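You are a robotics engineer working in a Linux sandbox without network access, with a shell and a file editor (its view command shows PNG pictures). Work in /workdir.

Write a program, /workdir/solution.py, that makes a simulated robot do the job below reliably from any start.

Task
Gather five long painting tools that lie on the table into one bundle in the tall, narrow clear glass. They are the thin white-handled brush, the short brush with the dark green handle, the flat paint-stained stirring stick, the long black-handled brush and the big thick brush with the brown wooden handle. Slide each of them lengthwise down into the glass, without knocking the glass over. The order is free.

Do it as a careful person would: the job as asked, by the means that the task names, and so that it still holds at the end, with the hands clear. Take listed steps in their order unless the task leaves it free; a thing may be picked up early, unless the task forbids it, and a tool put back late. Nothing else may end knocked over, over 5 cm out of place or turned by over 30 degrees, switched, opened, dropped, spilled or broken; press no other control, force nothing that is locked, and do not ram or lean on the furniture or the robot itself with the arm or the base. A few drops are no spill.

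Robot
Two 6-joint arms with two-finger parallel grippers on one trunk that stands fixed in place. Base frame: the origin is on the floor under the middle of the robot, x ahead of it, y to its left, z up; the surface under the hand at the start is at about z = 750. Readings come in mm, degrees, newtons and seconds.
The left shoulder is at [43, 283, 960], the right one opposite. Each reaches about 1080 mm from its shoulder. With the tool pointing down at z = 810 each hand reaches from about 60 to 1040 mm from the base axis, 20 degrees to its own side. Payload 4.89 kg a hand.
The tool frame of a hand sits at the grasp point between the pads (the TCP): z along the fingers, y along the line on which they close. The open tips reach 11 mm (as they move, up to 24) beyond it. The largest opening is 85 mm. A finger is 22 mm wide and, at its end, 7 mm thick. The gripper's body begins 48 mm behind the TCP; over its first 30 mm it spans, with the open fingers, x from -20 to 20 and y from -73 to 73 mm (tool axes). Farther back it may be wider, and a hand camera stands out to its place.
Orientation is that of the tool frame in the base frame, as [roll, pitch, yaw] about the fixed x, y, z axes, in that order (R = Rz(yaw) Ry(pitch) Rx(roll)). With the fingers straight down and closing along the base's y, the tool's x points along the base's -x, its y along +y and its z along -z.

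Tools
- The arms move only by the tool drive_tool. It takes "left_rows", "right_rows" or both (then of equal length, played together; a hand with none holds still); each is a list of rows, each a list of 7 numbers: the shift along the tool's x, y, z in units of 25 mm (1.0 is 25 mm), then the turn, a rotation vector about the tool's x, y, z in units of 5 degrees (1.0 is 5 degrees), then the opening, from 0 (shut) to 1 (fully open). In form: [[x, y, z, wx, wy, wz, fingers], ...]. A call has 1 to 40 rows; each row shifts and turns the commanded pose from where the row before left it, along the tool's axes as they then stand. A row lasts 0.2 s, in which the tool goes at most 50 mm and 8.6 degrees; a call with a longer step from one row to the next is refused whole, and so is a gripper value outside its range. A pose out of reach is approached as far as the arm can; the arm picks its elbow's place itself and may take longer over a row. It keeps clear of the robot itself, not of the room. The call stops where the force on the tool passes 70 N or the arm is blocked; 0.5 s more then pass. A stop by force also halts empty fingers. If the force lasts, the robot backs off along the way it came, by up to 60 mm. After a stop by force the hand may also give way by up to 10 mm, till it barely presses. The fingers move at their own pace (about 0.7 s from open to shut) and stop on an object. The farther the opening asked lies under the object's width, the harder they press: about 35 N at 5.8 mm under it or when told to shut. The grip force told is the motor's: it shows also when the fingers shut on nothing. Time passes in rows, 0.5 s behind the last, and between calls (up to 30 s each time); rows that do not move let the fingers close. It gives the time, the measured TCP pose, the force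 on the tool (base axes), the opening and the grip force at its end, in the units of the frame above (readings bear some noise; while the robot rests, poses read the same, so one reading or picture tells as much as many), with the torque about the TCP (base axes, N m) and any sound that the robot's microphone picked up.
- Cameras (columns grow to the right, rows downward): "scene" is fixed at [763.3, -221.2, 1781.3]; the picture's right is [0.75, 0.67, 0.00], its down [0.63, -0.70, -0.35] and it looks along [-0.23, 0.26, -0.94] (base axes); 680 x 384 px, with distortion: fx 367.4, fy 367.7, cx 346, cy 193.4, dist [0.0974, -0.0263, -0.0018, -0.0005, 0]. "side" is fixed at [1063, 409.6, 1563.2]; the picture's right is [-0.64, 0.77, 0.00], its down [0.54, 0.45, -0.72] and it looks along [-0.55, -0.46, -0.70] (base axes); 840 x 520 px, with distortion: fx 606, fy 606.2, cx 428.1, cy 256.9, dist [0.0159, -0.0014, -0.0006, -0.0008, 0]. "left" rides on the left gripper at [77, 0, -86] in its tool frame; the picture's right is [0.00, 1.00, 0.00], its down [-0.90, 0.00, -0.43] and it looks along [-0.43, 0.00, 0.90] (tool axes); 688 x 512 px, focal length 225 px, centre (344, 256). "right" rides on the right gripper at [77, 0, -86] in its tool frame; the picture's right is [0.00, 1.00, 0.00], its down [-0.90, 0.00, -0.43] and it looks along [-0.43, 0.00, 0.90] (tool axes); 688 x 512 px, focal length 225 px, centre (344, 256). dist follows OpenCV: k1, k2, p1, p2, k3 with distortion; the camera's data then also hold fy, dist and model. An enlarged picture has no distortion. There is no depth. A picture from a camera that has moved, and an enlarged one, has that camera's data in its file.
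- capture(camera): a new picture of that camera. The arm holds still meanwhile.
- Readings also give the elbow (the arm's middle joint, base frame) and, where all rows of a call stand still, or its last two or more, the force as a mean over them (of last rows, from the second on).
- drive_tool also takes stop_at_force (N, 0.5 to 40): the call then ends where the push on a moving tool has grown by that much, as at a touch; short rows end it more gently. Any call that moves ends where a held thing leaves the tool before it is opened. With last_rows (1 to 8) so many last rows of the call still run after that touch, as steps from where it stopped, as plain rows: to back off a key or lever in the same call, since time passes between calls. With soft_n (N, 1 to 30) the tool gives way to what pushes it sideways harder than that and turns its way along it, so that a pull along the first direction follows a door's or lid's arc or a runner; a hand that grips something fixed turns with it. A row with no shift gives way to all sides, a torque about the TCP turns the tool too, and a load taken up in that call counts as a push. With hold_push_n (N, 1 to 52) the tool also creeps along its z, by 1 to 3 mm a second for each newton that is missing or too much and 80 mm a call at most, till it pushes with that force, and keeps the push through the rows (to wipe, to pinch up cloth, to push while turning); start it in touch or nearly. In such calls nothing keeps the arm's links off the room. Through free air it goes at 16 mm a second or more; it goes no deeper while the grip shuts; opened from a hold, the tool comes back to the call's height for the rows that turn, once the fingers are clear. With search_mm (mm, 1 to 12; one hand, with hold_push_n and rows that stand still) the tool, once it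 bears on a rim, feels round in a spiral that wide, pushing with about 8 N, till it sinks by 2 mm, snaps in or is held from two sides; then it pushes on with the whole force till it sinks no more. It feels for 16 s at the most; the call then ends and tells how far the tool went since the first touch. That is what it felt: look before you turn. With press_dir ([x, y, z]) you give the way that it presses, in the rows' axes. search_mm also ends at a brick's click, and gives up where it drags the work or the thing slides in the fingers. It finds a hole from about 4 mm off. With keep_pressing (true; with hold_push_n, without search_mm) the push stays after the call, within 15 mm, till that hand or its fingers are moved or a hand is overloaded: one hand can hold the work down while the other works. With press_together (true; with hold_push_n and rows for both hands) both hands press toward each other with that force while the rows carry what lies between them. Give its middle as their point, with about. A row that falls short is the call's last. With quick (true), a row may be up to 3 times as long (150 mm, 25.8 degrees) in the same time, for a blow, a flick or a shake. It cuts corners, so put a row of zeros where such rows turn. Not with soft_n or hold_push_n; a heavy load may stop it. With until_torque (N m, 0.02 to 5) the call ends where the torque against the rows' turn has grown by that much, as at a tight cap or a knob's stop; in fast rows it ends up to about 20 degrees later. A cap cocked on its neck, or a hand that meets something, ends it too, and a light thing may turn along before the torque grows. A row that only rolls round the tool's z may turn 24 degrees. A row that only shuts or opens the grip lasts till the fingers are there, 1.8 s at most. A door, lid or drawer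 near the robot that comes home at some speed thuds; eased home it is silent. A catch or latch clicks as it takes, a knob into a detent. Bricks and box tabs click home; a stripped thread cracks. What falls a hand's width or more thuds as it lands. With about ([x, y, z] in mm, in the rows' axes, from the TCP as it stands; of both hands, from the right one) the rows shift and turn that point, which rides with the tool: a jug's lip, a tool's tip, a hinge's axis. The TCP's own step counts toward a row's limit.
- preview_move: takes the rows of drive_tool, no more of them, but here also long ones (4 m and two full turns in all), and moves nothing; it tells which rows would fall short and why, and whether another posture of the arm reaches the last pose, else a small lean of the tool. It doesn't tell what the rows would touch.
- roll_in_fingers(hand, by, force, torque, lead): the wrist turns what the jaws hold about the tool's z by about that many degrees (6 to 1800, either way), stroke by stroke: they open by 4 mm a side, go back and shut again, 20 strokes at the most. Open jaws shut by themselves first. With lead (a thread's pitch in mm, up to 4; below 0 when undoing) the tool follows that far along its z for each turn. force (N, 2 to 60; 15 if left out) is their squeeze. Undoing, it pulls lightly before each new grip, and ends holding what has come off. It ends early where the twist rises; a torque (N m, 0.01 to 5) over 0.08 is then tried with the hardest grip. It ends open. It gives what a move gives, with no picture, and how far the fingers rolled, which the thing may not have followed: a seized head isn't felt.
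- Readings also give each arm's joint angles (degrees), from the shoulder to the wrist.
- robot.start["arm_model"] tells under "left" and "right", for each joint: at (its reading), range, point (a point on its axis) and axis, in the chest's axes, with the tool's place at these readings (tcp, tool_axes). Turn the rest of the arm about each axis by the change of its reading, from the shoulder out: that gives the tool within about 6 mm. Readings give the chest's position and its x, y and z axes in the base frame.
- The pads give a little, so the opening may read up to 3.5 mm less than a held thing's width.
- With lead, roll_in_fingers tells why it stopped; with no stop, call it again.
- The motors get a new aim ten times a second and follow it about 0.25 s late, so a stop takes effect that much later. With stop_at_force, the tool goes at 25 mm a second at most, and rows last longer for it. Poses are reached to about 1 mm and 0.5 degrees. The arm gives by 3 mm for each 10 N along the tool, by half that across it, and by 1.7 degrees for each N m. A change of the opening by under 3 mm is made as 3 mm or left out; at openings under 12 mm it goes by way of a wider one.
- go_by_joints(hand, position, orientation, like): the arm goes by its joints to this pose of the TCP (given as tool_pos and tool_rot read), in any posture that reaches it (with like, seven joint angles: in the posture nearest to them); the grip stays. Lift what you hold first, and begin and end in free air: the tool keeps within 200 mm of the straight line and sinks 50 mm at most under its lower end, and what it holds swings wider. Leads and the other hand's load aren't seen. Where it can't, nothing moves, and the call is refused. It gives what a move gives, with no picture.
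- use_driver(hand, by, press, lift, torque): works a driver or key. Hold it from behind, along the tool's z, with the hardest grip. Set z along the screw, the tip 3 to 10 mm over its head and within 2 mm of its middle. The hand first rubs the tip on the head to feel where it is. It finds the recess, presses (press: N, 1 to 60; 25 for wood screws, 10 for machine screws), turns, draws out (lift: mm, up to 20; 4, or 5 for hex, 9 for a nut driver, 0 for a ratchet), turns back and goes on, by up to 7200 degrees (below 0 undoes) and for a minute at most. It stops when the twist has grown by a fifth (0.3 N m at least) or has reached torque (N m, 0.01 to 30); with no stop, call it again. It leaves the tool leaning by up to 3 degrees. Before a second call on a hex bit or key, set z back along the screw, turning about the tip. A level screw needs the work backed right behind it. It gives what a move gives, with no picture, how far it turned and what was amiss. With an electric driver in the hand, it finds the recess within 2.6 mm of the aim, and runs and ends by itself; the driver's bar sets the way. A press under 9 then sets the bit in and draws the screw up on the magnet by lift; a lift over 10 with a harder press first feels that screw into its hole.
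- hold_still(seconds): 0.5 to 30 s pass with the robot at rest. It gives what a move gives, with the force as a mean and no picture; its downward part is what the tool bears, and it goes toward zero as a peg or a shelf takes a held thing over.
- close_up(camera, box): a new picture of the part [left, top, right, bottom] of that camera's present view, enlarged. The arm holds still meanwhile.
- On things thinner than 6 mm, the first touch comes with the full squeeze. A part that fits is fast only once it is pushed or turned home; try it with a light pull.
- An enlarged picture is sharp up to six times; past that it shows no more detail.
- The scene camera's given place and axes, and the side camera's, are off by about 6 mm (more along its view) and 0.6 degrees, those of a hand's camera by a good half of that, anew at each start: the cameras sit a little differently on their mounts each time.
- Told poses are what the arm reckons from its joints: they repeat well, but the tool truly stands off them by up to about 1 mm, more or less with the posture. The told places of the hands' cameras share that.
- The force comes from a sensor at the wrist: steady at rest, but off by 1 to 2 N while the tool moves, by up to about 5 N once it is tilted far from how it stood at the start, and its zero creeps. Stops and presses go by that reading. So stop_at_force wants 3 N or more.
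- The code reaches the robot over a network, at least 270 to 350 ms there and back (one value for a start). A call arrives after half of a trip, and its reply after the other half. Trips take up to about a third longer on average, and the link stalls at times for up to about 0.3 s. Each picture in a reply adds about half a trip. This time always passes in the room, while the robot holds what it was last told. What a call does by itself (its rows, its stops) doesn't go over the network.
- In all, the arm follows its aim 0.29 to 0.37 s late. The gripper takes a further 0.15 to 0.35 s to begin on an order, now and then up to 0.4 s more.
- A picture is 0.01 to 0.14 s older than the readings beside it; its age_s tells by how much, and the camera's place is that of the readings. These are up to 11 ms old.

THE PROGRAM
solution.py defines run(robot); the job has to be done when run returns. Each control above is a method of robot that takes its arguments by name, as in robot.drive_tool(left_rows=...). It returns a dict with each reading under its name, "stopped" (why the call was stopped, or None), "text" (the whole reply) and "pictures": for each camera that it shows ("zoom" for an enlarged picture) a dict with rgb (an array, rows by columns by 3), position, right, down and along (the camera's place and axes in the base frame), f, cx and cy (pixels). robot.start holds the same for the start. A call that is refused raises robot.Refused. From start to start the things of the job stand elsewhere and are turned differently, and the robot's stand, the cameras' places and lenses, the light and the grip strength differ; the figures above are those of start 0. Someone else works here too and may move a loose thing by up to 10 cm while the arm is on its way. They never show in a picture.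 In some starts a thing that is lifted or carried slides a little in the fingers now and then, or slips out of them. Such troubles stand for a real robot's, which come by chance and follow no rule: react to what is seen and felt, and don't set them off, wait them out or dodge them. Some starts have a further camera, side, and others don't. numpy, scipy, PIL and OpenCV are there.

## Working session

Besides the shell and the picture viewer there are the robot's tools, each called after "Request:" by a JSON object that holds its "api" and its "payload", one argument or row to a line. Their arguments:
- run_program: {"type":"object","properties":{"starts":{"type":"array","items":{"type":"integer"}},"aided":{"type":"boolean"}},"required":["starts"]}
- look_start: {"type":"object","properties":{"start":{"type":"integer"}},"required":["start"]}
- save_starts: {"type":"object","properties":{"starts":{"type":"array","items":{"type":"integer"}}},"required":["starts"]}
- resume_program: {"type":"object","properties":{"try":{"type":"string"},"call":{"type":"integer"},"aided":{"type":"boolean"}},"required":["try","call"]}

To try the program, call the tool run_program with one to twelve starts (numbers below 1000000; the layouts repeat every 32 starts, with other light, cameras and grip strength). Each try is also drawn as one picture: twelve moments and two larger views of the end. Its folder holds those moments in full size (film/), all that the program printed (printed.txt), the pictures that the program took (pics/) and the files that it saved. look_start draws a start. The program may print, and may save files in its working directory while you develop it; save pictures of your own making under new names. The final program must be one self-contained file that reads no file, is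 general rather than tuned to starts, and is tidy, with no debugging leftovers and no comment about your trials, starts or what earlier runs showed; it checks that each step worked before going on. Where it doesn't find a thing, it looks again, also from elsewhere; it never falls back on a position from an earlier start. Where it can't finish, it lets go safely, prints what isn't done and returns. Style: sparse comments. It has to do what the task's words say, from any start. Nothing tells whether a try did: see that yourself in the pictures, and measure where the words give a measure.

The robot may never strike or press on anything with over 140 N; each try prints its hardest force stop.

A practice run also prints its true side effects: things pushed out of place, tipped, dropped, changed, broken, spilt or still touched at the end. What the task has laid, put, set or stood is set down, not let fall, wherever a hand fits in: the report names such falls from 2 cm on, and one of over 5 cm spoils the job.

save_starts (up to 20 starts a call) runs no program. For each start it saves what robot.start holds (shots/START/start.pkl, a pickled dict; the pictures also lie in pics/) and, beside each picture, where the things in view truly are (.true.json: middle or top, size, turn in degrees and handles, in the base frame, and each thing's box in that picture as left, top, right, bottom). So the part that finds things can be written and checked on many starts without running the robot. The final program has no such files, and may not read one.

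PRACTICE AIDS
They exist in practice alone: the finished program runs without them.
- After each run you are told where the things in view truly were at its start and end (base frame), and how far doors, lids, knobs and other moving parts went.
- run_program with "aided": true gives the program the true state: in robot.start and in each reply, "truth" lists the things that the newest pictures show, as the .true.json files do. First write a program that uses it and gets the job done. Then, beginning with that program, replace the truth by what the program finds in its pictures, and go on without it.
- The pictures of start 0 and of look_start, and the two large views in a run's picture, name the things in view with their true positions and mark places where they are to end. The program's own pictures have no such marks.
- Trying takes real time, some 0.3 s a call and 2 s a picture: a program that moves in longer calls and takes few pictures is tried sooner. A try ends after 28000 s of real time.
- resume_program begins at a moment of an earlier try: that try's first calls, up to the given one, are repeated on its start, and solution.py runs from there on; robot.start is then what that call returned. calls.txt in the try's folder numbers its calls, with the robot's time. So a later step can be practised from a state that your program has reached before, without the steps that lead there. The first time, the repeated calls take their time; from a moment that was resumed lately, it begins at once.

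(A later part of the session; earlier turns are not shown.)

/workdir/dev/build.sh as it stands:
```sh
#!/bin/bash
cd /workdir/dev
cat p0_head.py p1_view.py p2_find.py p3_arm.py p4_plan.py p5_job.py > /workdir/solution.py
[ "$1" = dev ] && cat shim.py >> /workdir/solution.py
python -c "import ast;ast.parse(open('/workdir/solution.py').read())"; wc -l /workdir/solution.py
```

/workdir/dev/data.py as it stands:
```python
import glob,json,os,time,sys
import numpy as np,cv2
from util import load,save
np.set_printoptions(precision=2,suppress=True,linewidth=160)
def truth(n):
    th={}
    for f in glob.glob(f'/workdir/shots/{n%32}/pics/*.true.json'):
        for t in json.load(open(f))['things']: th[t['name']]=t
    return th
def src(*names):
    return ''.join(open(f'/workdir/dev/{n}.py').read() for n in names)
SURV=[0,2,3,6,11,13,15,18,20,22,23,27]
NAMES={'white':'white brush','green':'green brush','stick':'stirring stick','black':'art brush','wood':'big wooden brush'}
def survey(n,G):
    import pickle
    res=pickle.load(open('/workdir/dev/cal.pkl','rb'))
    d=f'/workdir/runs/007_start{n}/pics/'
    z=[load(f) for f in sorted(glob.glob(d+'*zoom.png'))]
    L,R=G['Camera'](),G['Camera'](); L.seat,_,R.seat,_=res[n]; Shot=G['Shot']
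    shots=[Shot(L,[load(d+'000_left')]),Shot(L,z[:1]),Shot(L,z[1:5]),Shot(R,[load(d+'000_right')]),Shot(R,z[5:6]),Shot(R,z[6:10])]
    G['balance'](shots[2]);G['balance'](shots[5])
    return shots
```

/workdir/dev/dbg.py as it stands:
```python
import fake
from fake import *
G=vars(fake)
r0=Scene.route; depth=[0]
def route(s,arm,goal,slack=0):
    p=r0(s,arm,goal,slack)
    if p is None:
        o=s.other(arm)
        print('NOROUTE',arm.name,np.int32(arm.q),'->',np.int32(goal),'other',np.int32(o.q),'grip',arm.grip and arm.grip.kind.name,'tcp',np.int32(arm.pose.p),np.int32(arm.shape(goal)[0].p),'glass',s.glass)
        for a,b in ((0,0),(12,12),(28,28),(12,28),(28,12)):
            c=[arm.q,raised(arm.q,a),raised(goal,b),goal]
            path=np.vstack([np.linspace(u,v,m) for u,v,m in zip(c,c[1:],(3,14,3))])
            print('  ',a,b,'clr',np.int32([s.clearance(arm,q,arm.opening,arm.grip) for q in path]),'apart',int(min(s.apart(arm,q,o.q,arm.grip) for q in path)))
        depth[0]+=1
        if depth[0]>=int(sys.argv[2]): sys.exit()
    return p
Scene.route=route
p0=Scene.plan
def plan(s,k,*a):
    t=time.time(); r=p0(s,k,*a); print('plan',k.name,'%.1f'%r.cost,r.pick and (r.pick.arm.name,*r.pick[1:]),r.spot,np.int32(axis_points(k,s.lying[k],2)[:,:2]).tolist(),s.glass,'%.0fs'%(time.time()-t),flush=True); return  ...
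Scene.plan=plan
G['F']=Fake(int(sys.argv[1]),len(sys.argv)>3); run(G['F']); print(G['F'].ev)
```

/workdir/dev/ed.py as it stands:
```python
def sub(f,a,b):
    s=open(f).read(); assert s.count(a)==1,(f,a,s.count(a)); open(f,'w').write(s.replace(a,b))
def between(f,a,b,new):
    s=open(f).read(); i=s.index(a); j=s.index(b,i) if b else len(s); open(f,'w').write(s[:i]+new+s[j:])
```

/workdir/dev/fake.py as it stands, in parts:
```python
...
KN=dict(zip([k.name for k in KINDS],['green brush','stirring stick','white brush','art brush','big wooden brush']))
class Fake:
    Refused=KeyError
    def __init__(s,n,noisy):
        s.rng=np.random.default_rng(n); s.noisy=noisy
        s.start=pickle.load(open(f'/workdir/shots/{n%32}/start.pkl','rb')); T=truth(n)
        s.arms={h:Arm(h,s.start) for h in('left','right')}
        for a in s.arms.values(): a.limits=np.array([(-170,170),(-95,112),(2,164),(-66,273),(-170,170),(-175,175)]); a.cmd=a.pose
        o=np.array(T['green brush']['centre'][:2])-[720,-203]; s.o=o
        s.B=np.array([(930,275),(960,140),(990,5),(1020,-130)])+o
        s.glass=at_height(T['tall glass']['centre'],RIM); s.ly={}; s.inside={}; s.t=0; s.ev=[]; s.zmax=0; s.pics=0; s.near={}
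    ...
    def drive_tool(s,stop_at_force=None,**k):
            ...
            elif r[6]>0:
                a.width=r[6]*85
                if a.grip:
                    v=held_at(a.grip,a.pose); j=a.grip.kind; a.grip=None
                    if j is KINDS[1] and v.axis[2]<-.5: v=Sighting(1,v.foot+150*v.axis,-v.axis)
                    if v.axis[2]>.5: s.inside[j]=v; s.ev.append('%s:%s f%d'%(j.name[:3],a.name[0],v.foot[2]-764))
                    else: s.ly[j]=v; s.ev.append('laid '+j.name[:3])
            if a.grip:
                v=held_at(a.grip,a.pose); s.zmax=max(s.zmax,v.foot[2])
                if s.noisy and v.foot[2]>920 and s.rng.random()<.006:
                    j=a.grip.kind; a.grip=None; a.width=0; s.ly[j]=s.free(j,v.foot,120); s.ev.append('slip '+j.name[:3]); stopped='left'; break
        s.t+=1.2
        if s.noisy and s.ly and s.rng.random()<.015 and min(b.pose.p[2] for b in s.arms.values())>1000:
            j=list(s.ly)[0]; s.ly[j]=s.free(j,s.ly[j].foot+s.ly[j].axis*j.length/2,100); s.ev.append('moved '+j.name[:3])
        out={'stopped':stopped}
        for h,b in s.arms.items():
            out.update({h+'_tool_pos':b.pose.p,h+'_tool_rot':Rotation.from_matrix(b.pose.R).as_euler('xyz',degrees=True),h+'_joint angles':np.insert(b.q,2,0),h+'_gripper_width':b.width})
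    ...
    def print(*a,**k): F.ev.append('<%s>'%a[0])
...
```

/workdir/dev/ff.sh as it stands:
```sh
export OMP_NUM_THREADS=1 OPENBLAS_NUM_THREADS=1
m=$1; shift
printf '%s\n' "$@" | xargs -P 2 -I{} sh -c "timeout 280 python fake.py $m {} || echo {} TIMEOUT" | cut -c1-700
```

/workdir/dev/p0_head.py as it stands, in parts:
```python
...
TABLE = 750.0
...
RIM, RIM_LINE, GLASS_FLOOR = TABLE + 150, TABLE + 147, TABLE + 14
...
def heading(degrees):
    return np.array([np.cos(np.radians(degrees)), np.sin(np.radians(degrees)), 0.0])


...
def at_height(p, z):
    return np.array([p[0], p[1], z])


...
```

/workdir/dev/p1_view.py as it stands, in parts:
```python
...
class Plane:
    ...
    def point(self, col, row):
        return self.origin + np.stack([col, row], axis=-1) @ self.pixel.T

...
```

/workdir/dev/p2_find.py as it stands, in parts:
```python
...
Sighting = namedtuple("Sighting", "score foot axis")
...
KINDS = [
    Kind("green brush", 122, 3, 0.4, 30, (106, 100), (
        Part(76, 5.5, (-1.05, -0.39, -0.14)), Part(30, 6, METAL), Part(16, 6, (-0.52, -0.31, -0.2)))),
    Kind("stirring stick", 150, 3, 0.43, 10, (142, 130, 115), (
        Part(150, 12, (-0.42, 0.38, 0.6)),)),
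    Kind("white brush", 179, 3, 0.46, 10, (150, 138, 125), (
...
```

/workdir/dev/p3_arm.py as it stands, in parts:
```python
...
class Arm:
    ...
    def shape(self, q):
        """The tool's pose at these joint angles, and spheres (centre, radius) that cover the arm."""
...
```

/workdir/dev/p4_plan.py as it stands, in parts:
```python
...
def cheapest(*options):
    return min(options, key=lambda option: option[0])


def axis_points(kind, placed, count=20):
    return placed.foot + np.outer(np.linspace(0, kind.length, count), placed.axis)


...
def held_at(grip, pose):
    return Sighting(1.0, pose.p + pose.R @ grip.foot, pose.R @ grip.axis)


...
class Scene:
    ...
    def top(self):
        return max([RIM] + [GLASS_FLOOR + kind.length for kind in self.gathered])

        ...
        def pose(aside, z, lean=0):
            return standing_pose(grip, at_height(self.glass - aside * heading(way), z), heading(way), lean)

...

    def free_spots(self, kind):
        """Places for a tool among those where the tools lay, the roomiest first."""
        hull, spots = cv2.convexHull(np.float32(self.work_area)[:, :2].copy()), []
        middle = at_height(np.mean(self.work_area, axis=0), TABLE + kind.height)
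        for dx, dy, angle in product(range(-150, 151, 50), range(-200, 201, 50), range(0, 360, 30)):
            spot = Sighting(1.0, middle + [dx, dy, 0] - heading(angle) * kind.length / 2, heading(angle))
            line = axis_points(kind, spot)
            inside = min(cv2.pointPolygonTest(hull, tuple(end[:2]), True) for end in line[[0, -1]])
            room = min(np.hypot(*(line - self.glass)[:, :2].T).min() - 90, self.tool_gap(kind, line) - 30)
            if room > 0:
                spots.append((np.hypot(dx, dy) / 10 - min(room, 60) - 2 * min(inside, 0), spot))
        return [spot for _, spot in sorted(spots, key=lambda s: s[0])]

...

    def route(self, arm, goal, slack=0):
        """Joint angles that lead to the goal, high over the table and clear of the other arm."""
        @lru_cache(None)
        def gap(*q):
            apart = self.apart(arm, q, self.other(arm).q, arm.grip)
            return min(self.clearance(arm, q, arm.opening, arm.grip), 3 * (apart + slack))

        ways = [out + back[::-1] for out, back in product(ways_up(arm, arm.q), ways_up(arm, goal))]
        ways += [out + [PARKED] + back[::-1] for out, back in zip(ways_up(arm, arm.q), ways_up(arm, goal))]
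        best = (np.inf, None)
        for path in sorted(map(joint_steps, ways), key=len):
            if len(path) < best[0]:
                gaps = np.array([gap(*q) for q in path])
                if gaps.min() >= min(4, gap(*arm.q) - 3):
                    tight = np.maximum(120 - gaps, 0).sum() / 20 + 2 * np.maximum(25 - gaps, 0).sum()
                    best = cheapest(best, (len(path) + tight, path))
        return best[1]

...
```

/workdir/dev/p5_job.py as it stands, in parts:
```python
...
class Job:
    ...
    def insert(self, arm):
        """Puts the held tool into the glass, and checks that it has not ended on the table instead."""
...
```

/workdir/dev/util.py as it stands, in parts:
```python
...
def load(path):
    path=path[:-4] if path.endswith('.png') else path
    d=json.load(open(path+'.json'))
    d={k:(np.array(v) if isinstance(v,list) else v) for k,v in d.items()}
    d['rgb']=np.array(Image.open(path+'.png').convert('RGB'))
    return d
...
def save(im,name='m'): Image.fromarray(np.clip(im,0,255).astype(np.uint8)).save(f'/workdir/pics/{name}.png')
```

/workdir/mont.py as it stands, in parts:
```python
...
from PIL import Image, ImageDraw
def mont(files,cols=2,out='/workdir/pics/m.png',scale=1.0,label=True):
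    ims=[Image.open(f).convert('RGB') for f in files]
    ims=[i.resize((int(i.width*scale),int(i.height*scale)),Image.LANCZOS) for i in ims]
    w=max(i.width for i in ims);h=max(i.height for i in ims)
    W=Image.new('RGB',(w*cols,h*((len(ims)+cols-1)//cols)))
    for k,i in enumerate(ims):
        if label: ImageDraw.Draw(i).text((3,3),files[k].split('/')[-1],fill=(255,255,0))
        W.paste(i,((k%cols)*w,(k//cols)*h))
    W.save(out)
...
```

```bash
cd /workdir/dev && python - <<'E'
import sys; sys.path.insert(0,'/workdir/dev')
from ed import *
f='/workdir/dev/fake.py'
sub(f,"s.zmax=max(s.zmax,v.foot[2])","s.zmax=max(s.zmax,v.foot[2]); c=v.foot+v.axis*a.grip.kind.length/2; LOG.append((KINDS.index(a.grip.kind),*(c-np.r_[s.o,0]),v.foot[2],np.hypot(np.maximum(np.hypot(*(a.pose.p-s.glass)[:2])-32,0),max(a.pose.p[2]-RIM,0)),bool(stop_at_force)))")
sub(f,"class Fake:","LOG=[]\nclass Fake:")
sub(f,"    print=P\n","    print=P; np.save(f'/tmp/carry{n}.npy',np.array(LOG,float))\n")
E
cat > carry.py <<'E'
import numpy as np,matplotlib; matplotlib.use('Agg'); import matplotlib.pyplot as p
f,a=p.subplots(1,2,figsize=(14,6)); A=[]
for n in range(32):
    L=np.load(f'/tmp/carry{n}.npy'); L=L[L[:,6]==0]; A.append(L)
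A=np.vstack(A); A=A[A[:,3]>860]
s=a[0].scatter(A[:,1],A[:,2],c=A[:,3],s=5,cmap='jet',vmin=860,vmax=1400); p.colorbar(s); a[0].axvline(260); a[0].set_aspect(1)
a[0].scatter([930,960,990,1020,888,830],[275,140,5,-130,-387,470],s=600,fc='none',ec='k')
a[1].scatter(A[:,1],A[:,3],c=A[:,0],s=4); p.tight_layout(); p.savefig('/workdir/pics/m.png',dpi=75)
print('rows',len(A),'z mean %d p90 %d'%(A[:,3].mean(),np.percentile(A[:,3],90)),'x<360 %.3f x<300 %.3f'%((A[:,1]<360).mean(),(A[:,1]<300).mean()))
E
python -c "import matplotlib" ; bash ff.sh q $(seq 0 31) > /tmp/ff_q.txt 2>&1; grep -c OK /tmp/ff_q.txt; python carry.py
```

```text
Still running in the background as job /tmp/bash_jobs.1000/ef0504f740f0 (pid 6025).Traceback (most recent call last):
  File "<string>", line 1, in <module>
    import matplotlib
ModuleNotFoundError: No module named 'matplotlib'
```

```bash
cd /workdir/dev && cat > carry.py <<'E'
import numpy as np,cv2
A=[]
for n in range(32):
    L=np.load(f'/tmp/carry{n}.npy'); A.append(L[L[:,6]==0])
A=np.vstack(A); A=A[A[:,3]>860]; im=np.full((620,1100,3),255,np.uint8)
col=cv2.applyColorMap(np.uint8(np.clip((A[:,3]-860)/500*255,0,255))[:,None],cv2.COLORMAP_JET)[:,0].tolist()
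P=lambda x,y:(int(x*.55),int(340-y*.55))
for a,c in zip(A,col):
    cv2.circle(im,P(a[1],a[2]),2,c,-1); cv2.circle(im,(int(550+a[1]*.55),int(600-(a[3]-750)*.8)),2,c,-1)
for x,y in zip([930,960,990,1020,888,830],[275,140,5,-130,-387,470]): cv2.circle(im,P(x,y),23,(0,0,0),1)
cv2.line(im,P(260,-500),P(260,600),(0,0,0)); cv2.line(im,(693,0),(693,600),(0,0,0)); cv2.polylines(im,[np.int32([P(*q) for q in((498,-338),(703,-395),(719,-195),(531,-128))]),np.int32([P(*q) for q in((478,-328),(502,-54),(364,-23),(377,-289))])],True,(0,0,0))
cv2.imwrite('/workdir/pics/m.png',im)
print('rows',len(A),'z mean %d p90 %d'%(A[:,3].mean(),np.percentile(A[:,3],90)),'x<360 %.3f x<300 %.3f x>830 %.3f'%((A[:,1]<360).mean(),(A[:,1]<300).mean(),(A[:,1]>830).mean()))
E
sleep 120; cat /tmp/bash_jobs.1000/ef0504f740f0/rc; wc -l /tmp/ff_q.txt; python carry.py
```

```text
0
32 /tmp/ff_q.txt
rows 6376 z mean 1092 p90 1241 x<360 0.018 x<300 0.005 x>830 0.000
```

View /workdir/pics/m.png

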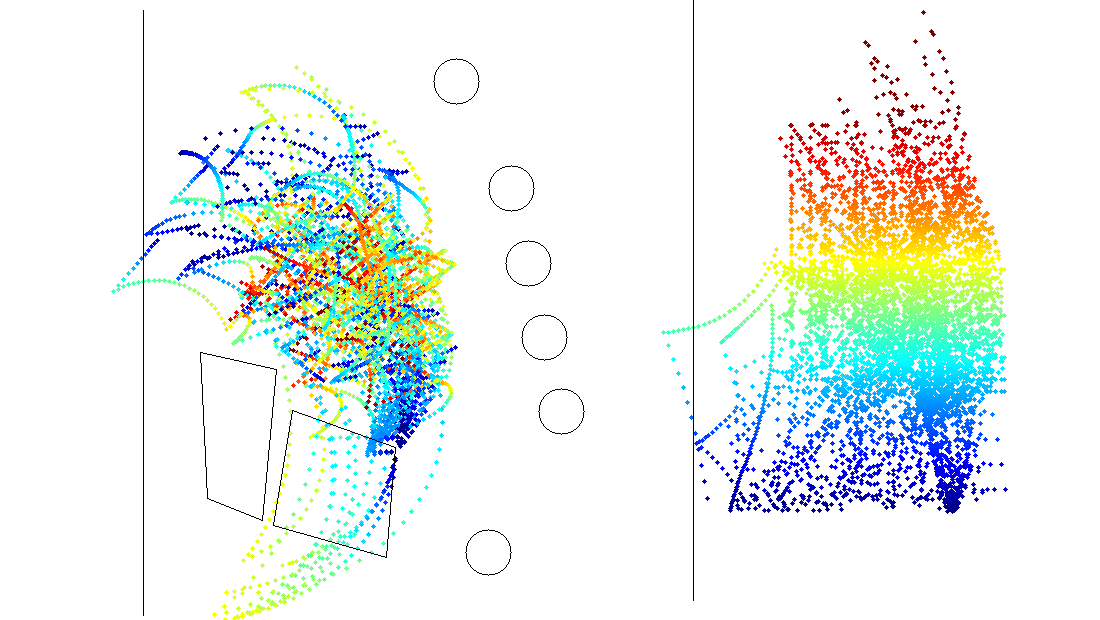

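```bash
cd /workdir/dev && python - <<'E'
import numpy as np
for n in range(32):
    L=np.load(f'/tmp/carry{n}.npy'); L=L[L[:,6]==0]
    for k in range(5):
        A=L[L[:,0]==k]
        if A[:,2].min()<-260 or A[:,1].min()<310 or A[:,3].max()>1380 or A[:,2].max()>440: print(n,k,len(A),'x',int(A[:,1].min()),'y',int(A[:,2].min()),int(A[:,2].max()),'z',int(A[:,3].max()),'start',np.int32(A[0,1:3]))
E
sed -i 's/^    p=r0(s,arm,goal,slack)/    p=r0(s,arm,goal,slack)\n    if p is not None and arm.grip: print("carry",arm.name,arm.grip.kind.name,len(p),np.int32(arm.q),np.int32(goal),"other",np.int32(s.other(arm).q),"viaP",np.abs(p-PARKED).max(1).min()<1)/' dbg.py; python dbg.py 0 5 | cut -c1-200
```

```text
2 1 80 x 439 y -499 226 z 1170 start [600 226]
3 4 48 x 665 y -41 106 z 1448 start [778 -28]
6 0 61 x 513 y -410 -3 z 1160 start [ 720 -203]
7 1 79 x 442 y -400 79 z 1205 start [543  79]
18 0 72 x 410 y -508 47 z 1167 start [ 719 -202]
18 1 72 x 389 y -499 275 z 1170 start [442 275]
18 3 56 x 206 y 18 186 z 1188 start [289 186]
19 4 53 x 512 y -13 178 z 1442 start [559   9]
21 1 73 x 442 y 170 450 z 1205 start [599 186]
21 3 59 x 265 y 171 231 z 1285 start [367 208]
22 4 64 x 538 y 20 495 z 1162 start [684  24]
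25 4 47 x 573 y -27 230 z 1447 start [682  -7]
27 0 66 x 410 y -460 -77 z 1168 start [ 719 -203]
27 4 48 x 678 y -74 73 z 1484 start [750  58]
28 1 70 x 439 y 99 463 z 1170 start [669 388]
28 4 55 x 603 y -75 99 z 1417 start [653 -63]
29 0 71 x 410 y -509 50 z 1167 start [ 719 -203]
plan green brush 5.3 ('right', 106, 30, 0, 1) None [[660, -189], [779, -216]] [693.  91. 900.] 14s
carry right green brush 34 [ 3 57 40 69 82 14] [ 33  29  98 186 102   7] other [-19  12  78  85  41 -38] viaP False
plan stirring stick 0.6 ('right', 142, 10, 0, 1) None [[678, 263], [531, 232]] [693.  91. 900.] 2s
carry right stirring stick 40 [  45   47   65  120   95 -146] [ 34  35  99 214 104   2] other [-16  30  51  63  43 -44] viaP False
plan white brush 0.0 ('right', 150, 10, 0, 1) None [[646, -143], [813, -208]] [693.  91. 900.] 1s
carry right white brush 29 [ 5 46 62 99 85 26] [ 34  33  98 211 104   2] other [-16  30  51  63  43 -44] viaP False
plan black brush 0.0 ('right', 175, 10, 0, 1) None [[559, 15], [370, 138]] [693.  91. 900.] 2s
carry right black brush 33 [ 47  28  96 126  99 -99] [ 34  29  96 204 104   2] other [-16  30  51  63  43 -44] viaP False
plan big wooden brush 0.0 ('right', 195, 20, 0, 1) None [[734, -19], [493, -70]] [693.  91. 900.] 2s
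carry right big wooden brush 47 [  25   20  115  156   94 -167] [ 34  21  89 179 103   5] other [-16  30  51  63  43 -44] viaP False
All five tools stand in the glass.
['gre:r f37', 'sti:r f19', 'whi:r f10', 'bla:r f10', 'big:r f10']
```

```bash
cd /workdir/dev && export OMP_NUM_THREADS=1 OPENBLAS_NUM_THREADS=1; (python dbg.py 18 5 > /tmp/a.txt & python dbg.py 27 5 > /tmp/b.txt; wait); cat /tmp/a.txt /tmp/b.txt | cut -c1-170
```

```text
plan green brush 7.0 ('right', 106, 20, 0, 1) None [[710, -139], [829, -166]] [504. 104. 900.] 12s
carry right green brush 58 [ 7 60 34 75 83 18] [ 46  22 119 210 110   7] other [  3 -49 127 123  70 -26] viaP True
plan stirring stick 0.4 ('right', 142, 10, 0, 1) None [[499, 250], [486, 399]] [504. 104. 900.] 2s
NOROUTE left [  0  38  35  43  62 -45] -> [-29 -13 100  70  42 -60] other [ 45  46  66 119  82 131] grip None tcp [ 679  171 1158] [ 509  315 1210] glass [504. 104. 900.]
   0 0 clr [229 229 229 229 237 246 258 271 285 301 316 331 335 335 333 330 326 326 326 326] apart 0
   12 12 clr [229 302 343 343 354 362 369 375 375 375 375 375 375 372 366 358 349 349 336 326] apart 0
   28 28 clr [229 358 324 324 347 371 375 375 375 375 375 375 375 375 375 375 375 375 353 326] apart 0
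   12 28 clr [229 302 343 343 362 375 375 375 375 375 375 375 375 375 375 375 375 375 353 326] apart 0
   28 12 clr [229 358 324 324 353 375 375 375 375 375 375 375 375 375 374 361 349 349 336 326] apart 0
carry right stirring stick 58 [ 45  46  66 119  82 131] [ 47  24 118 222 112   4] other [-33 -31 112  76  41 -60] viaP True
plan white brush 0.7 ('right', 150, 10, 0, 1) None [[696, -93], [863, -158]] [504. 104. 900.] 1s
carry right white brush 35 [ 8 56 43 90 85 29] [ 47  22 118 219 112   4] other [-33 -31 112  76  41 -60] viaP False
plan black brush 1.5 ('right', 175, 10, 0, 1) None [[312, 345], [367, 126]] [504. 104. 900.] 2s
carry right black brush 42 [ 49  28  96 131  81 125] [ 47  16 115 211 112   4] other [-33 -31 112  76  41 -60] viaP False
plan big wooden brush 4.7 ('right', 195, 20, 1, 1) None [[798, 210], [903, -12]] [504. 104. 900.] 1s
carry right big wooden brush 37 [ 15  64  33 106  68  79] [ 46   5 108 182 110   7] other [-33 -31 112  76  41 -60] viaP False
All five tools stand in the glass.
['gre:r f43', 'sti:r f19', 'whi:r f10', 'bla:r f10', 'big:r f10']
plan green brush 6.5 ('right', 106, 20, 0, 1) None [[710, -189], [829, -216]] [862. -74. 900.] 14s
NOROUTE left [ 0  6 72 79 90 90] -> [ 19  14  84 146  82  -9] other [ 15  13  63  77  90 105] grip None tcp [ 590  277 1214] [ 700   15 1231] glass [862. -74. 900.]
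   0 0 clr [323 323 323 323 305 293 286 285 288 289 284 279 279 275 277 283 291 291 291 291] apart -32
   12 12 clr [323 376 376 376 376 376 376 376 376 376 376 376 376 376 376 376 376 376 348 291] apart -32
   28 28 clr [323 376 376 376 376 376 376 376 376 376 376 376 376 376 376 376 376 376 376 291] apart -32
   12 28 clr [323 376 376 376 376 376 376 376 376 376 376 376 376 376 376 376 376 376 376 291] apart -32
   28 12 clr [323 376 376 376 376 376 376 376 376 376 376 376 376 376 376 376 376 376 348 291] apart -32
carry right green brush 52 [ 3 57 39 78 84 15] [ 15  38  91 199  93   1] other [  7  16  80 139  62  -6] viaP True
plan stirring stick 2.1 ('left', 142, 10, 0, 1) None [[564, 314], [459, 421]] [862. -74. 900.] 2s
carry left stirring stick 35 [-23  -2 137 138  80 110] [ 33  54  63 195 124   6] other [-13  39  40  81  40 -26] viaP False
plan white brush 3.5 ('right', 150, 10, 0, 1) None [[696, -143], [863, -208]] [862. -74. 900.] 0s
carry right white brush 33 [ 5 53 48 92 85 25] [ 20  40  85 205 108   3] other [ -2  39  42  96  42 -16] viaP False
plan black brush 0.0 ('right', 175, 10, 0, 1) None [[592, 3], [489, 204]] [862. -74. 900.] 1s
carry right black brush 28 [ 44  41  72 110  99 -72] [ 20  36  83 199 108   3] other [ -2  39  42  96  42 -16] viaP False
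plan big wooden brush 12.7 ('left', 140, 0, 0, 1) None [[695, 124], [904, -6]] [862. -74. 900.] 0s
carry left big wooden brush 34 [ 16  54  48 103  89 -15] [ 33  54  55 199 124   0] other [-13  39  40  81  40 -26] viaP False
All five tools stand in the glass.
['gre:r f43', 'sti:l f19', 'whi:r f10', 'bla:r f10', 'big:l f31']
```

```bash
cd /workdir/dev && python - <<'E'
import sys; sys.path.insert(0,'/workdir/dev')
from ed import *
f='/workdir/dev/p4_plan.py'
between(f,"    def free_spots","            room = min(np.hypot",'''    def outside(self, points):
        """How far these points reach out of the area in which the tools lay."""
        hull = cv2.convexHull(np.float32([*self.work_area, self.glass])[:, :2].copy())
        return max(0, *(-cv2.pointPolygonTest(hull, tuple(point[:2]), True) for point in points))

    def free_spots(self, kind):
        """Places for a tool among those where the tools lay, the roomiest first."""
        middle, spots = at_height(np.mean(self.work_area, axis=0), TABLE + kind.height), []
        for dx, dy, angle in product(range(-150, 151, 50), range(-200, 201, 50), range(0, 360, 30)):
            spot = Sighting(1.0, middle + [dx, dy, 0] - heading(angle) * kind.length / 2, heading(angle))
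            line = axis_points(kind, spot)
''')
sub(f,"- min(room, 60) - 2 * min(inside, 0), spot))","- min(room, 60) + 2 * self.outside(line[[0, -1]]), spot))")
sub(f,'''    def route(self, arm, goal, slack=0):
        """Joint angles that lead to the goal, high over the table and clear of the other arm."""''','''    def exposure(self, arm, q):
        """A cost for carrying a tool where it would fall far, or among other things."""
        middle = axis_points(arm.grip.kind, held_at(arm.grip, arm.shape(q)[0]), 3)[1]
        return self.outside([middle]) / 5 + max(0, middle[2] - self.top() - 200) / 25

    def route(self, arm, goal, slack=0):
        """Joint angles that lead to the goal, well over the table's things and clear of the other arm."""''')
sub(f,'''                    best = cheapest(best, (len(path) + tight, path))''','''                    exposed = sum(self.exposure(arm, q) for q in path) if arm.grip else 0
                    best = cheapest(best, (len(path) + tight + exposed, path))''')
E
awk 'length>120' p?_*.py; (bash ff.sh q $(seq 0 31) > /tmp/ff_q.txt 2>&1 &); sleep 570; wc -l /tmp/ff_q.txt
```

```text
0 /tmp/ff_q.txt
```

```bash
cd /workdir/dev; while pgrep -f "fake.py q" >/dev/null; do sleep 5; done; grep -c " OK" /tmp/ff_q.txt; grep -v " OK" /tmp/ff_q.txt; grep "!\|<\|{" /tmp/ff_q.txt; python carry.py; python - <<'E'
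import numpy as np
for n in range(32):
    L=np.load(f'/tmp/carry{n}.npy'); L=L[L[:,6]==0]
    for k in range(5):
        A=L[L[:,0]==k]
        if A[:,2].min()<-260 or A[:,1].min()<310 or A[:,3].max()>1380 or A[:,2].max()>440: print(n,k,len(A),'x',int(A[:,1].min()),'y',int(A[:,2].min()),int(A[:,2].max()),'z',int(A[:,3].max()),'start',np.int32(A[0,1:3]))
E
```

```text
32
rows 5961 z mean 1054 p90 1170 x<360 0.015 x<300 0.003 x>830 0.000
7 1 74 x 442 y -400 79 z 1205 start [543  79]
8 1 44 x 285 y 88 263 z 1138 start [319 119]
11 3 55 x 261 y 35 165 z 1190 start [353 147]
18 3 49 x 263 y 18 186 z 1188 start [289 186]
22 4 64 x 538 y 20 495 z 1162 start [684  24]
31 3 42 x 308 y 187 378 z 1203 start [346 355]
```

```bash
cd /workdir/dev && ./build.sh dev
```

```text
1188 /workdir/solution.py
```

Request:
{"api": "run_program", "payload": {
  "starts": [608,629,662,697,730,764,797,830,863],
  "aided": true
}}

```text
start 608: the program ran to its end; ended at 506 s after 152 calls; force stops 0; side effects: none; picture: runs/019_start608/film.png
truly, at the start (base frame, mm): white brush middle [730.0, -176.0, 753.0], turned -21.0 degrees; tall glass middle [693.0, 91.0, 825.0], turned 68.0 degrees; green brush middle [720.0, -203.0, 753.0], turned -13.0 degrees; stirring stick middle [605.0, 248.0, 752.0], turned -168.0 degrees; art brush middle [465.0, 77.0, 755.0], turned 147.0 degrees; big wooden brush middle [614.0, -45.0, 756.0], turned -168.0 degrees
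truly, at the end (base frame, mm): white brush middle [700.0, 101.0, 851.0], turned 36.0 degrees; tall glass middle [693.0, 91.0, 825.0], turned 68.0 degrees; green brush middle [705.0, 88.0, 824.0], turned -7.0 degrees; stirring stick middle [703.0, 89.0, 838.0], turned 3.0 degrees; art brush middle [705.0, 95.0, 871.0], turned 37.0 degrees; big wooden brush middle [698.0, 109.0, 884.0], turned 40.0 degrees; foam paint roller middle [330.0, -627.0, 815.0], turned 92.0 degrees
truly, parts that move: orange paint pump slides from 0 (shut) to 13 (open) mm: -0 at the start, -0 to -0 on the way, -0 at the end; green paint pump slides from 0 (shut) to 13 (open) mm: -0 at the start, -0 to -0 on the way, -0 at the end; yellow paint pump slides from 0 (shut) to 13 (open) mm: -0 at the start, -0 to -0 on the way, -0 at the end; red paint pump slides from 0 (shut) to 13 (open) mm: -0 at the start, -0 to -0 on the way, -0 at the end
All five tools stand in the glass.

start 629: the program ran to its end; ended at 694 s after 208 calls; force stops 0; side effects: none; picture: runs/019_start629/film.png
truly, at the start (base frame, mm): white brush middle [730.0, -176.0, 753.0], turned -21.0 degrees; tall glass middle [489.0, 174.0, 825.0], turned -10.0 degrees; green brush middle [720.0, -203.0, 753.0], turned -13.0 degrees; stirring stick middle [599.0, 187.0, 752.0], turned -156.0 degrees; art brush middle [367.0, 209.0, 755.0], turned 73.0 degrees; big wooden brush middle [737.0, 38.0, 756.0], turned -96.0 degrees; used kitchen paper middle [608.0, -277.0, 751.0], its own corners [[498.0, -338.0, 750.0], [703.0, -395.0, 750.0], [719.0, -195.0, 758.0], [531.0, -128.0, 750.0]], 100% lying open; folded kitchen paper middle [438.0, -174.0, 762.0], its own corners [[478.0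, -328.0, 751.0], [502.0, -54.0, 750.0], [364.0, -23.0, 750.0], [377.0, -289.0, 750.0]], 100% lying open; sponge with red paint middle [335.0, 17.0, 765.0]; orange paint pump middle [944.0, 275.0, 988.0], slid to -0.0 (shut 0.0, open 13.0)
truly, at the end (base frame, mm): white brush middle [496.0, 174.0, 851.0], turned 22.0 degrees; tall glass middle [489.0, 174.0, 825.0], turned -10.0 degrees; green brush middle [500.0, 177.0, 824.0], turned 28.0 degrees; stirring stick middle [497.0, 176.0, 837.0], turned -166.0 degrees; art brush middle [502.0, 168.0, 871.0], turned 7.0 degrees; big wooden brush middle [499.0, 186.0, 884.0], turned 22.0 degrees; foam paint roller middle [330.0, -627.0, 815.0], turned 92.0 degrees
truly, parts that move: orange paint pump slides from 0 (shut) to 13 (open) mm: -0 at the start, -0 to -0 on the way, -0 at the end; green paint pump slides from 0 (shut) to 13 (open) mm: -0 at the start, -0 to -0 on the way, -0 at the end; yellow paint pump slides from 0 (shut) to 13 (open) mm: -0 at the start, -0 to -0 on the way, -0 at the end; red paint pump slides from 0 (shut) to 13 (open) mm: -0 at the start, -0 to -0 on the way, -0 at the end
Trying again: the big wooden brush slipped out of the fingers.
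Trying again: the big wooden brush slipped out of the fingers.
Trying again: the big wooden brush slipped out of the fingers.
All five tools stand in the glass.

start 662: the program ran to its end; ended at 494 s after 146 calls; force stops 0; side effects: none; picture: runs/019_start662/film.png
truly, at the start (base frame, mm): white brush middle [730.0, -176.0, 753.0], turned -21.0 degrees; tall glass middle [622.0, 20.0, 825.0], turned 5.0 degrees; green brush middle [720.0, -203.0, 753.0], turned -13.0 degrees; stirring stick middle [740.0, 94.0, 752.0], turned 84.0 degrees; art brush middle [495.0, 322.0, 755.0], turned -9.0 degrees; big wooden brush middle [684.0, 25.0, 756.0], turned 92.0 degrees; folded kitchen paper middle [438.0, -174.0, 762.0], its own corners [[478.0, -328.0, 751.0], [502.0, -54.0, 750.0], [364.0, -23.0, 750.0], [377.0, -289.0, 750.0]], 100% lying open; used kitchen paper middle [608.0, -277.0, 751.0], its own corners [[498.0, -338.0, 750.0], [703.0, -395.0, 750.0], [719.0, -195.0, 758.0], [531.0, -128.0, 750.0]], 100% lying open; pleated white paper middle [317.0, -157.0, 756.0], its own corners [[341.0, -218.0, 750.0], [349.0, -130.0, 750.0], [295.0, -78.0, 750.0], [288.0, -196.0, 752.0]], 87% lying open; orange paint pump middle [944.0, 275.0, 988.0], slid to -0.0 (shut 0.0, open 13.0)
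truly, at the end (base frame, mm): white brush middle [629.0, 8.0, 851.0], turned -9.0 degrees; tall glass middle [622.0, 20.0, 825.0], turned 5.0 degrees; green brush middle [629.0, 29.0, 824.0], turned 51.0 degrees; stirring stick middle [629.0, 26.0, 838.0], turned 2.0 degrees; art brush middle [635.0, 18.0, 871.0], turned -19.0 degrees; big wooden brush middle [630.0, 9.0, 885.0], turned -23.0 degrees; foam paint roller middle [330.0, -627.0, 815.0], turned 92.0 degrees
truly, parts that move: orange paint pump slides from 0 (shut) to 13 (open) mm: -0 at the start, -0 to -0 on the way, -0 at the end; green paint pump slides from 0 (shut) to 13 (open) mm: -0 at the start, -0 to -0 on the way, -0 at the end; yellow paint pump slides from 0 (shut) to 13 (open) mm: -0 at the start, -0 to -0 on the way, -0 at the end; red paint pump slides from 0 (shut) to 13 (open) mm: -0 at the start, -0 to -0 on the way, -0 at the end
solution.py:1175: RuntimeWarning: invalid value encountered in arcsin
  sg=lambda k,s:'%s %.2f c=%s az %.1f el %.1f'%(k.name,s.score,s.foot+s.axis*k.length/2,bearing(s.axis),np.degrees(np.arcsin(s.axis[2])))
All five tools stand in the glass.

start 697: the program ran to its end; ended at 400 s after 127 calls; force stops 0; side effects: none; picture: runs/019_start697/film.png
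truly, at the start (base frame, mm): white brush middle [780.0, -226.0, 753.0], turned -21.0 degrees; tall glass middle [780.0, 186.0, 825.0], turned 45.0 degrees; green brush middle [770.0, -253.0, 753.0], turned -13.0 degrees; stirring stick middle [455.0, 290.0, 752.0], turned 127.0 degrees; art brush middle [413.0, 95.0, 755.0], turned 179.0 degrees; big wooden brush middle [733.0, -57.0, 756.0], turned 67.0 degrees; folded kitchen paper middle [488.0, -224.0, 762.0], its own corners [[528.0, -378.0, 751.0], [552.0, -104.0, 750.0], [414.0, -73.0, 750.0], [427.0, -339.0, 750.0]], 100% lying open; pleated white paper middle [367.0, -207.0, 756.0], its own corners [[391.0, -268.0, 750.0], [399.0, -180.0, 750.0], [345.0, -128.0, 750.0], [338.0, -246.0, 752.0]], 87% lying open
truly, at the end (base frame, mm): white brush middle [785.0, 195.0, 849.0], turned 14.0 degrees; tall glass middle [780.0, 186.0, 825.0], turned 45.0 degrees; green brush middle [790.0, 188.0, 823.0], turned 25.0 degrees; stirring stick middle [788.0, 181.0, 837.0], turned 178.0 degrees; art brush middle [792.0, 189.0, 871.0], turned 10.0 degrees; big wooden brush middle [792.0, 180.0, 885.0], turned 7.0 degrees; foam paint roller middle [380.0, -677.0, 815.0], turned 92.0 degrees
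truly, parts that move: orange paint pump slides from 0 (shut) to 13 (open) mm: -0 at the start, -0 to -0 on the way, -0 at the end; green paint pump slides from 0 (shut) to 13 (open) mm: -0 at the start, -0 to -0 on the way, -0 at the end; yellow paint pump slides from 0 (shut) to 13 (open) mm: -0 at the start, -0 to -0 on the way, -0 at the end; red paint pump slides from 0 (shut) to 13 (open) mm: -0 at the start, -0 to -0 on the way, -0 at the end
All five tools stand in the glass.

start 730: the program ran to its end; ended at 575 s after 176 calls; force stops 0; side effects: none; picture: runs/019_start730/film.png
truly, at the start (base frame, mm): white brush middle [680.0, -126.0, 753.0], turned -21.0 degrees; tall glass middle [775.0, 180.0, 825.0], turned 120.0 degrees; green brush middle [670.0, -153.0, 753.0], turned -13.0 degrees; stirring stick middle [542.0, 256.0, 752.0], turned -85.0 degrees; art brush middle [388.0, 351.0, 755.0], turned -143.0 degrees; big wooden brush middle [516.0, 28.0, 756.0], turned 163.0 degrees; used kitchen paper middle [558.0, -227.0, 751.0], its own corners [[448.0, -288.0, 750.0], [653.0, -345.0, 750.0], [669.0, -145.0, 758.0], [481.0, -78.0, 750.0]], 100% lying open; folded kitchen paper middle [388.0, -124.0, 762.0], its own corners [[428.0, -278.0, 751.0], [452.0, -4.0, 750.0], [314.0, 27.0, 750.0], [327.0, -239.0, 750.0]], 100% lying open
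truly, at the end (base frame, mm): white brush middle [786.0, 175.0, 850.0], turned 16.0 degrees; tall glass middle [775.0, 180.0, 825.0], turned 120.0 degrees; green brush middle [785.0, 184.0, 824.0], turned 31.0 degrees; stirring stick middle [783.0, 183.0, 837.0], turned 33.0 degrees; art brush middle [787.0, 182.0, 874.0], turned 14.0 degrees; big wooden brush middle [780.0, 181.0, 886.0], turned 20.0 degrees; painted paper cushion middle [479.0, -567.0, 785.0]; foam paint roller middle [280.0, -577.0, 815.0], turned 92.0 degrees
truly, parts that move: orange paint pump slides from 0 (shut) to 13 (open) mm: -0 at the start, -0 to -0 on the way, -0 at the end; green paint pump slides from 0 (shut) to 13 (open) mm: -0 at the start, -0 to -0 on the way, -0 at the end; yellow paint pump slides from 0 (shut) to 13 (open) mm: -0 at the start, -0 to -0 on the way, -0 at the end; red paint pump slides from 0 (shut) to 13 (open) mm: -0 at the start, -0 to -0 on the way, -0 at the end
Trying again: the fingers missed the stirring stick.
All five tools stand in the glass.

start 764: the program ran to its end; ended at 523 s after 153 calls; force stops 0; side effects: none; picture: runs/019_start764/film.png
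truly, at the start (base frame, mm): white brush middle [730.0, -176.0, 753.0], turned -21.0 degrees; tall glass middle [796.0, 104.0, 825.0], turned 44.0 degrees; green brush middle [720.0, -203.0, 753.0], turned -13.0 degrees; stirring stick middle [669.0, 389.0, 752.0], turned -110.0 degrees; art brush middle [607.0, 322.0, 755.0], turned -76.0 degrees; big wooden brush middle [654.0, -64.0, 756.0], turned -16.0 degrees; orange paint pump middle [944.0, 275.0, 988.0], slid to -0.0 (shut 0.0, open 13.0); used kitchen paper middle [608.0, -277.0, 751.0], its own corners [[498.0, -338.0, 750.0], [703.0, -395.0, 750.0], [719.0, -195.0, 758.0], [531.0, -128.0, 750.0]], 100% lying open; folded kitchen paper middle [438.0, -174.0, 762.0], its own corners [[478.0, -328.0, 751.0], [502.0, -54.0, 750.0], [364.0, -23.0, 750.0], [377.0, -289.0, 750.0]], 100% lying open
truly, at the end (base frame, mm): white brush middle [808.0, 104.0, 850.0], turned 29.0 degrees; tall glass middle [796.0, 104.0, 825.0], turned 44.0 degrees; green brush middle [799.0, 114.0, 823.0], turned 67.0 degrees; stirring stick middle [798.0, 113.0, 837.0], turned 46.0 degrees; art brush middle [810.0, 98.0, 871.0], turned 16.0 degrees; big wooden brush middle [808.0, 107.0, 884.0], turned 17.0 degrees; foam paint roller middle [330.0, -627.0, 815.0], turned 92.0 degrees
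truly, parts that move: orange paint pump slides from 0 (shut) to 13 (open) mm: -0 at the start, -0 to -0 on the way, -0 at the end; green paint pump slides from 0 (shut) to 13 (open) mm: -0 at the start, -0 to -0 on the way, -0 at the end; yellow paint pump slides from 0 (shut) to 13 (open) mm: -0 at the start, -0 to -0 on the way, -0 at the end; red paint pump slides from 0 (shut) to 13 (open) mm: -0 at the start, -0 to -0 on the way, -0 at the end
All five tools stand in the glass.

start 797: the program ran to its end; ended at 713 s after 209 calls; force stops 0; side effects: none; picture: runs/019_start797/film.png
truly, at the start (base frame, mm): white brush middle [780.0, -126.0, 753.0], turned -21.0 degrees; tall glass middle [567.0, 107.0, 825.0], turned -47.0 degrees; green brush middle [770.0, -153.0, 753.0], turned -13.0 degrees; stirring stick middle [713.0, 420.0, 752.0], turned -50.0 degrees; art brush middle [690.0, 274.0, 755.0], turned -2.0 degrees; big wooden brush middle [843.0, 103.0, 756.0], turned 104.0 degrees; sponge with red paint middle [385.0, 67.0, 765.0]; folded kitchen paper middle [488.0, -124.0, 762.0], its own corners [[528.0, -278.0, 751.0], [552.0, -4.0, 750.0], [414.0, 27.0, 750.0], [427.0, -239.0, 750.0]], 100% lying open
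truly, at the end (base frame, mm): white brush middle [575.0, 114.0, 850.0], turned 32.0 degrees; tall glass middle [567.0, 107.0, 825.0], turned -47.0 degrees; green brush middle [578.0, 103.0, 824.0], turned -22.0 degrees; stirring stick middle [578.0, 106.0, 838.0], turned -14.0 degrees; art brush middle [579.0, 110.0, 871.0], turned 25.0 degrees; big wooden brush middle [575.0, 123.0, 884.0], turned 30.0 degrees; foam paint roller middle [380.0, -577.0, 815.0], turned 92.0 degrees; roller head middle [380.0, -640.0, 827.0], turned to -1.6 degrees (shut 0.0, open 360.0); painted paper cushion middle [580.0, -567.0, 785.0]
truly, parts that move: orange paint pump slides from 0 (shut) to 13 (open) mm: -0 at the start, -0 to -0 on the way, -0 at the end; green paint pump slides from 0 (shut) to 13 (open) mm: -0 at the start, -0 to -0 on the way, -0 at the end; yellow paint pump slides from 0 (shut) to 13 (open) mm: -0 at the start, -0 to -0 on the way, -0 at the end; red paint pump slides from 0 (shut) to 13 (open) mm: -0 at the start, -0 to -0 on the way, -0 at the end; roller head turns from 0 (shut) to 360 (open) degrees: -1.6 at the start, -1.6 to -1.6 on the way, -1.6 at the end
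Trying again: the green brush slipped out of the fingers.
Trying again: the green brush slipped out of the fingers.
All five tools stand in the glass.

start 830: the program ran to its end; ended at 554 s after 157 calls; force stops 0; side effects: none; picture: runs/019_start830/film.png
truly, at the start (base frame, mm): white brush middle [730.0, -176.0, 753.0], turned -21.0 degrees; tall glass middle [728.0, 269.0, 825.0], turned 162.0 degrees; green brush middle [720.0, -203.0, 753.0], turned -13.0 degrees; stirring stick middle [736.0, 181.0, 752.0], turned 173.0 degrees; art brush middle [544.0, 303.0, 755.0], turned -103.0 degrees; big wooden brush middle [672.0, -39.0, 756.0], turned -171.0 degrees; folded kitchen paper middle [438.0, -174.0, 762.0], its own corners [[478.0, -328.0, 751.0], [502.0, -54.0, 750.0], [364.0, -23.0, 750.0], [377.0, -289.0, 750.0]], 100% lying open; used kitchen paper middle [608.0, -277.0, 751.0], its own corners [[498.0, -338.0, 750.0], [703.0, -395.0, 750.0], [719.0, -195.0, 758.0], [531.0, -128.0, 750.0]], 100% lying open
truly, at the end (base frame, mm): white brush middle [737.0, 269.0, 851.0], turned 23.0 degrees; tall glass middle [728.0, 269.0, 825.0], turned 162.0 degrees; green brush middle [740.0, 270.0, 824.0], turned 23.0 degrees; stirring stick middle [738.0, 271.0, 837.0], turned 26.0 degrees; art brush middle [734.0, 282.0, 871.0], turned 30.0 degrees; big wooden brush middle [737.0, 268.0, 885.0], turned 17.0 degrees; foam paint roller middle [330.0, -627.0, 815.0], turned 92.0 degrees
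truly, parts that move: orange paint pump slides from 0 (shut) to 13 (open) mm: -0 at the start, -0 to -0 on the way, -0 at the end; green paint pump slides from 0 (shut) to 13 (open) mm: -0 at the start, -0 to -0 on the way, -0 at the end; yellow paint pump slides from 0 (shut) to 13 (open) mm: -0 at the start, -0 to -0 on the way, -0 at the end; red paint pump slides from 0 (shut) to 13 (open) mm: -0 at the start, -0 to -0 on the way, -0 at the end
All five tools stand in the glass.

start 863: the program ran to its end; ended at 1461 s after 389 calls; force stops 0; side effects: none; picture: runs/019_start863/film.png
truly, at the start (base frame, mm): white brush middle [730.0, -176.0, 753.0], turned -21.0 degrees; tall glass middle [729.0, 193.0, 825.0], turned 159.0 degrees; green brush middle [720.0, -203.0, 753.0], turned -13.0 degrees; stirring stick middle [479.0, 41.0, 752.0], turned -38.0 degrees; art brush middle [347.0, 356.0, 755.0], turned 36.0 degrees; big wooden brush middle [774.0, -74.0, 756.0], turned -158.0 degrees; folded kitchen paper middle [438.0, -174.0, 762.0], its own corners [[478.0, -328.0, 751.0], [502.0, -54.0, 750.0], [364.0, -23.0, 750.0], [377.0, -289.0, 750.0]], 100% lying open; used kitchen paper middle [608.0, -277.0, 751.0], its own corners [[498.0, -338.0, 750.0], [703.0, -395.0, 750.0], [719.0, -195.0, 758.0], [531.0, -128.0, 750.0]], 100% lying open; orange paint pump middle [944.0, 275.0, 988.0], slid to -0.0 (shut 0.0, open 13.0); green paint pump middle [974.0, 140.0, 988.0], slid to -0.0 (shut 0.0, open 13.0); pleated white paper middle [317.0, -157.0, 756.0], its own corners [[341.0, -218.0, 750.0], [349.0, -130.0, 750.0], [295.0, -78.0, 750.0], [288.0, -196.0, 752.0]], 87% lying open; sponge with red paint middle [335.0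, 17.0, 765.0]
truly, at the end (base frame, mm): white brush middle [735.0, 200.0, 851.0], turned 19.0 degrees; tall glass middle [729.0, 193.0, 825.0], turned 159.0 degrees; green brush middle [739.0, 197.0, 823.0], turned 33.0 degrees; stirring stick middle [738.0, 196.0, 837.0], turned -163.0 degrees; art brush middle [744.0, 186.0, 873.0], turned 1.0 degrees; big wooden brush middle [736.0, 194.0, 885.0], turned 18.0 degrees; foam paint roller middle [330.0, -627.0, 815.0], turned 92.0 degrees; painted paper cushion middle [529.0, -617.0, 785.0]
truly, parts that move: orange paint pump slides from 0 (shut) to 13 (open) mm: -0 at the start, -0 to -0 on the way, -0 at the end; green paint pump slides from 0 (shut) to 13 (open) mm: -0 at the start, -0 to -0 on the way, -0 at the end; yellow paint pump slides from 0 (shut) to 13 (open) mm: -0 at the start, -0 to -0 on the way, -0 at the end; red paint pump slides from 0 (shut) to 13 (open) mm: -0 at the start, -0 to -0 on the way, -0 at the end
Trying again: the stirring stick is no longer in its place.
Trying again: the stirring stick is no longer in its place.
Trying again: the stirring stick is no longer in its place.
Trying again: the fingers missed the stirring stick.
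All five tools stand in the glass.
```

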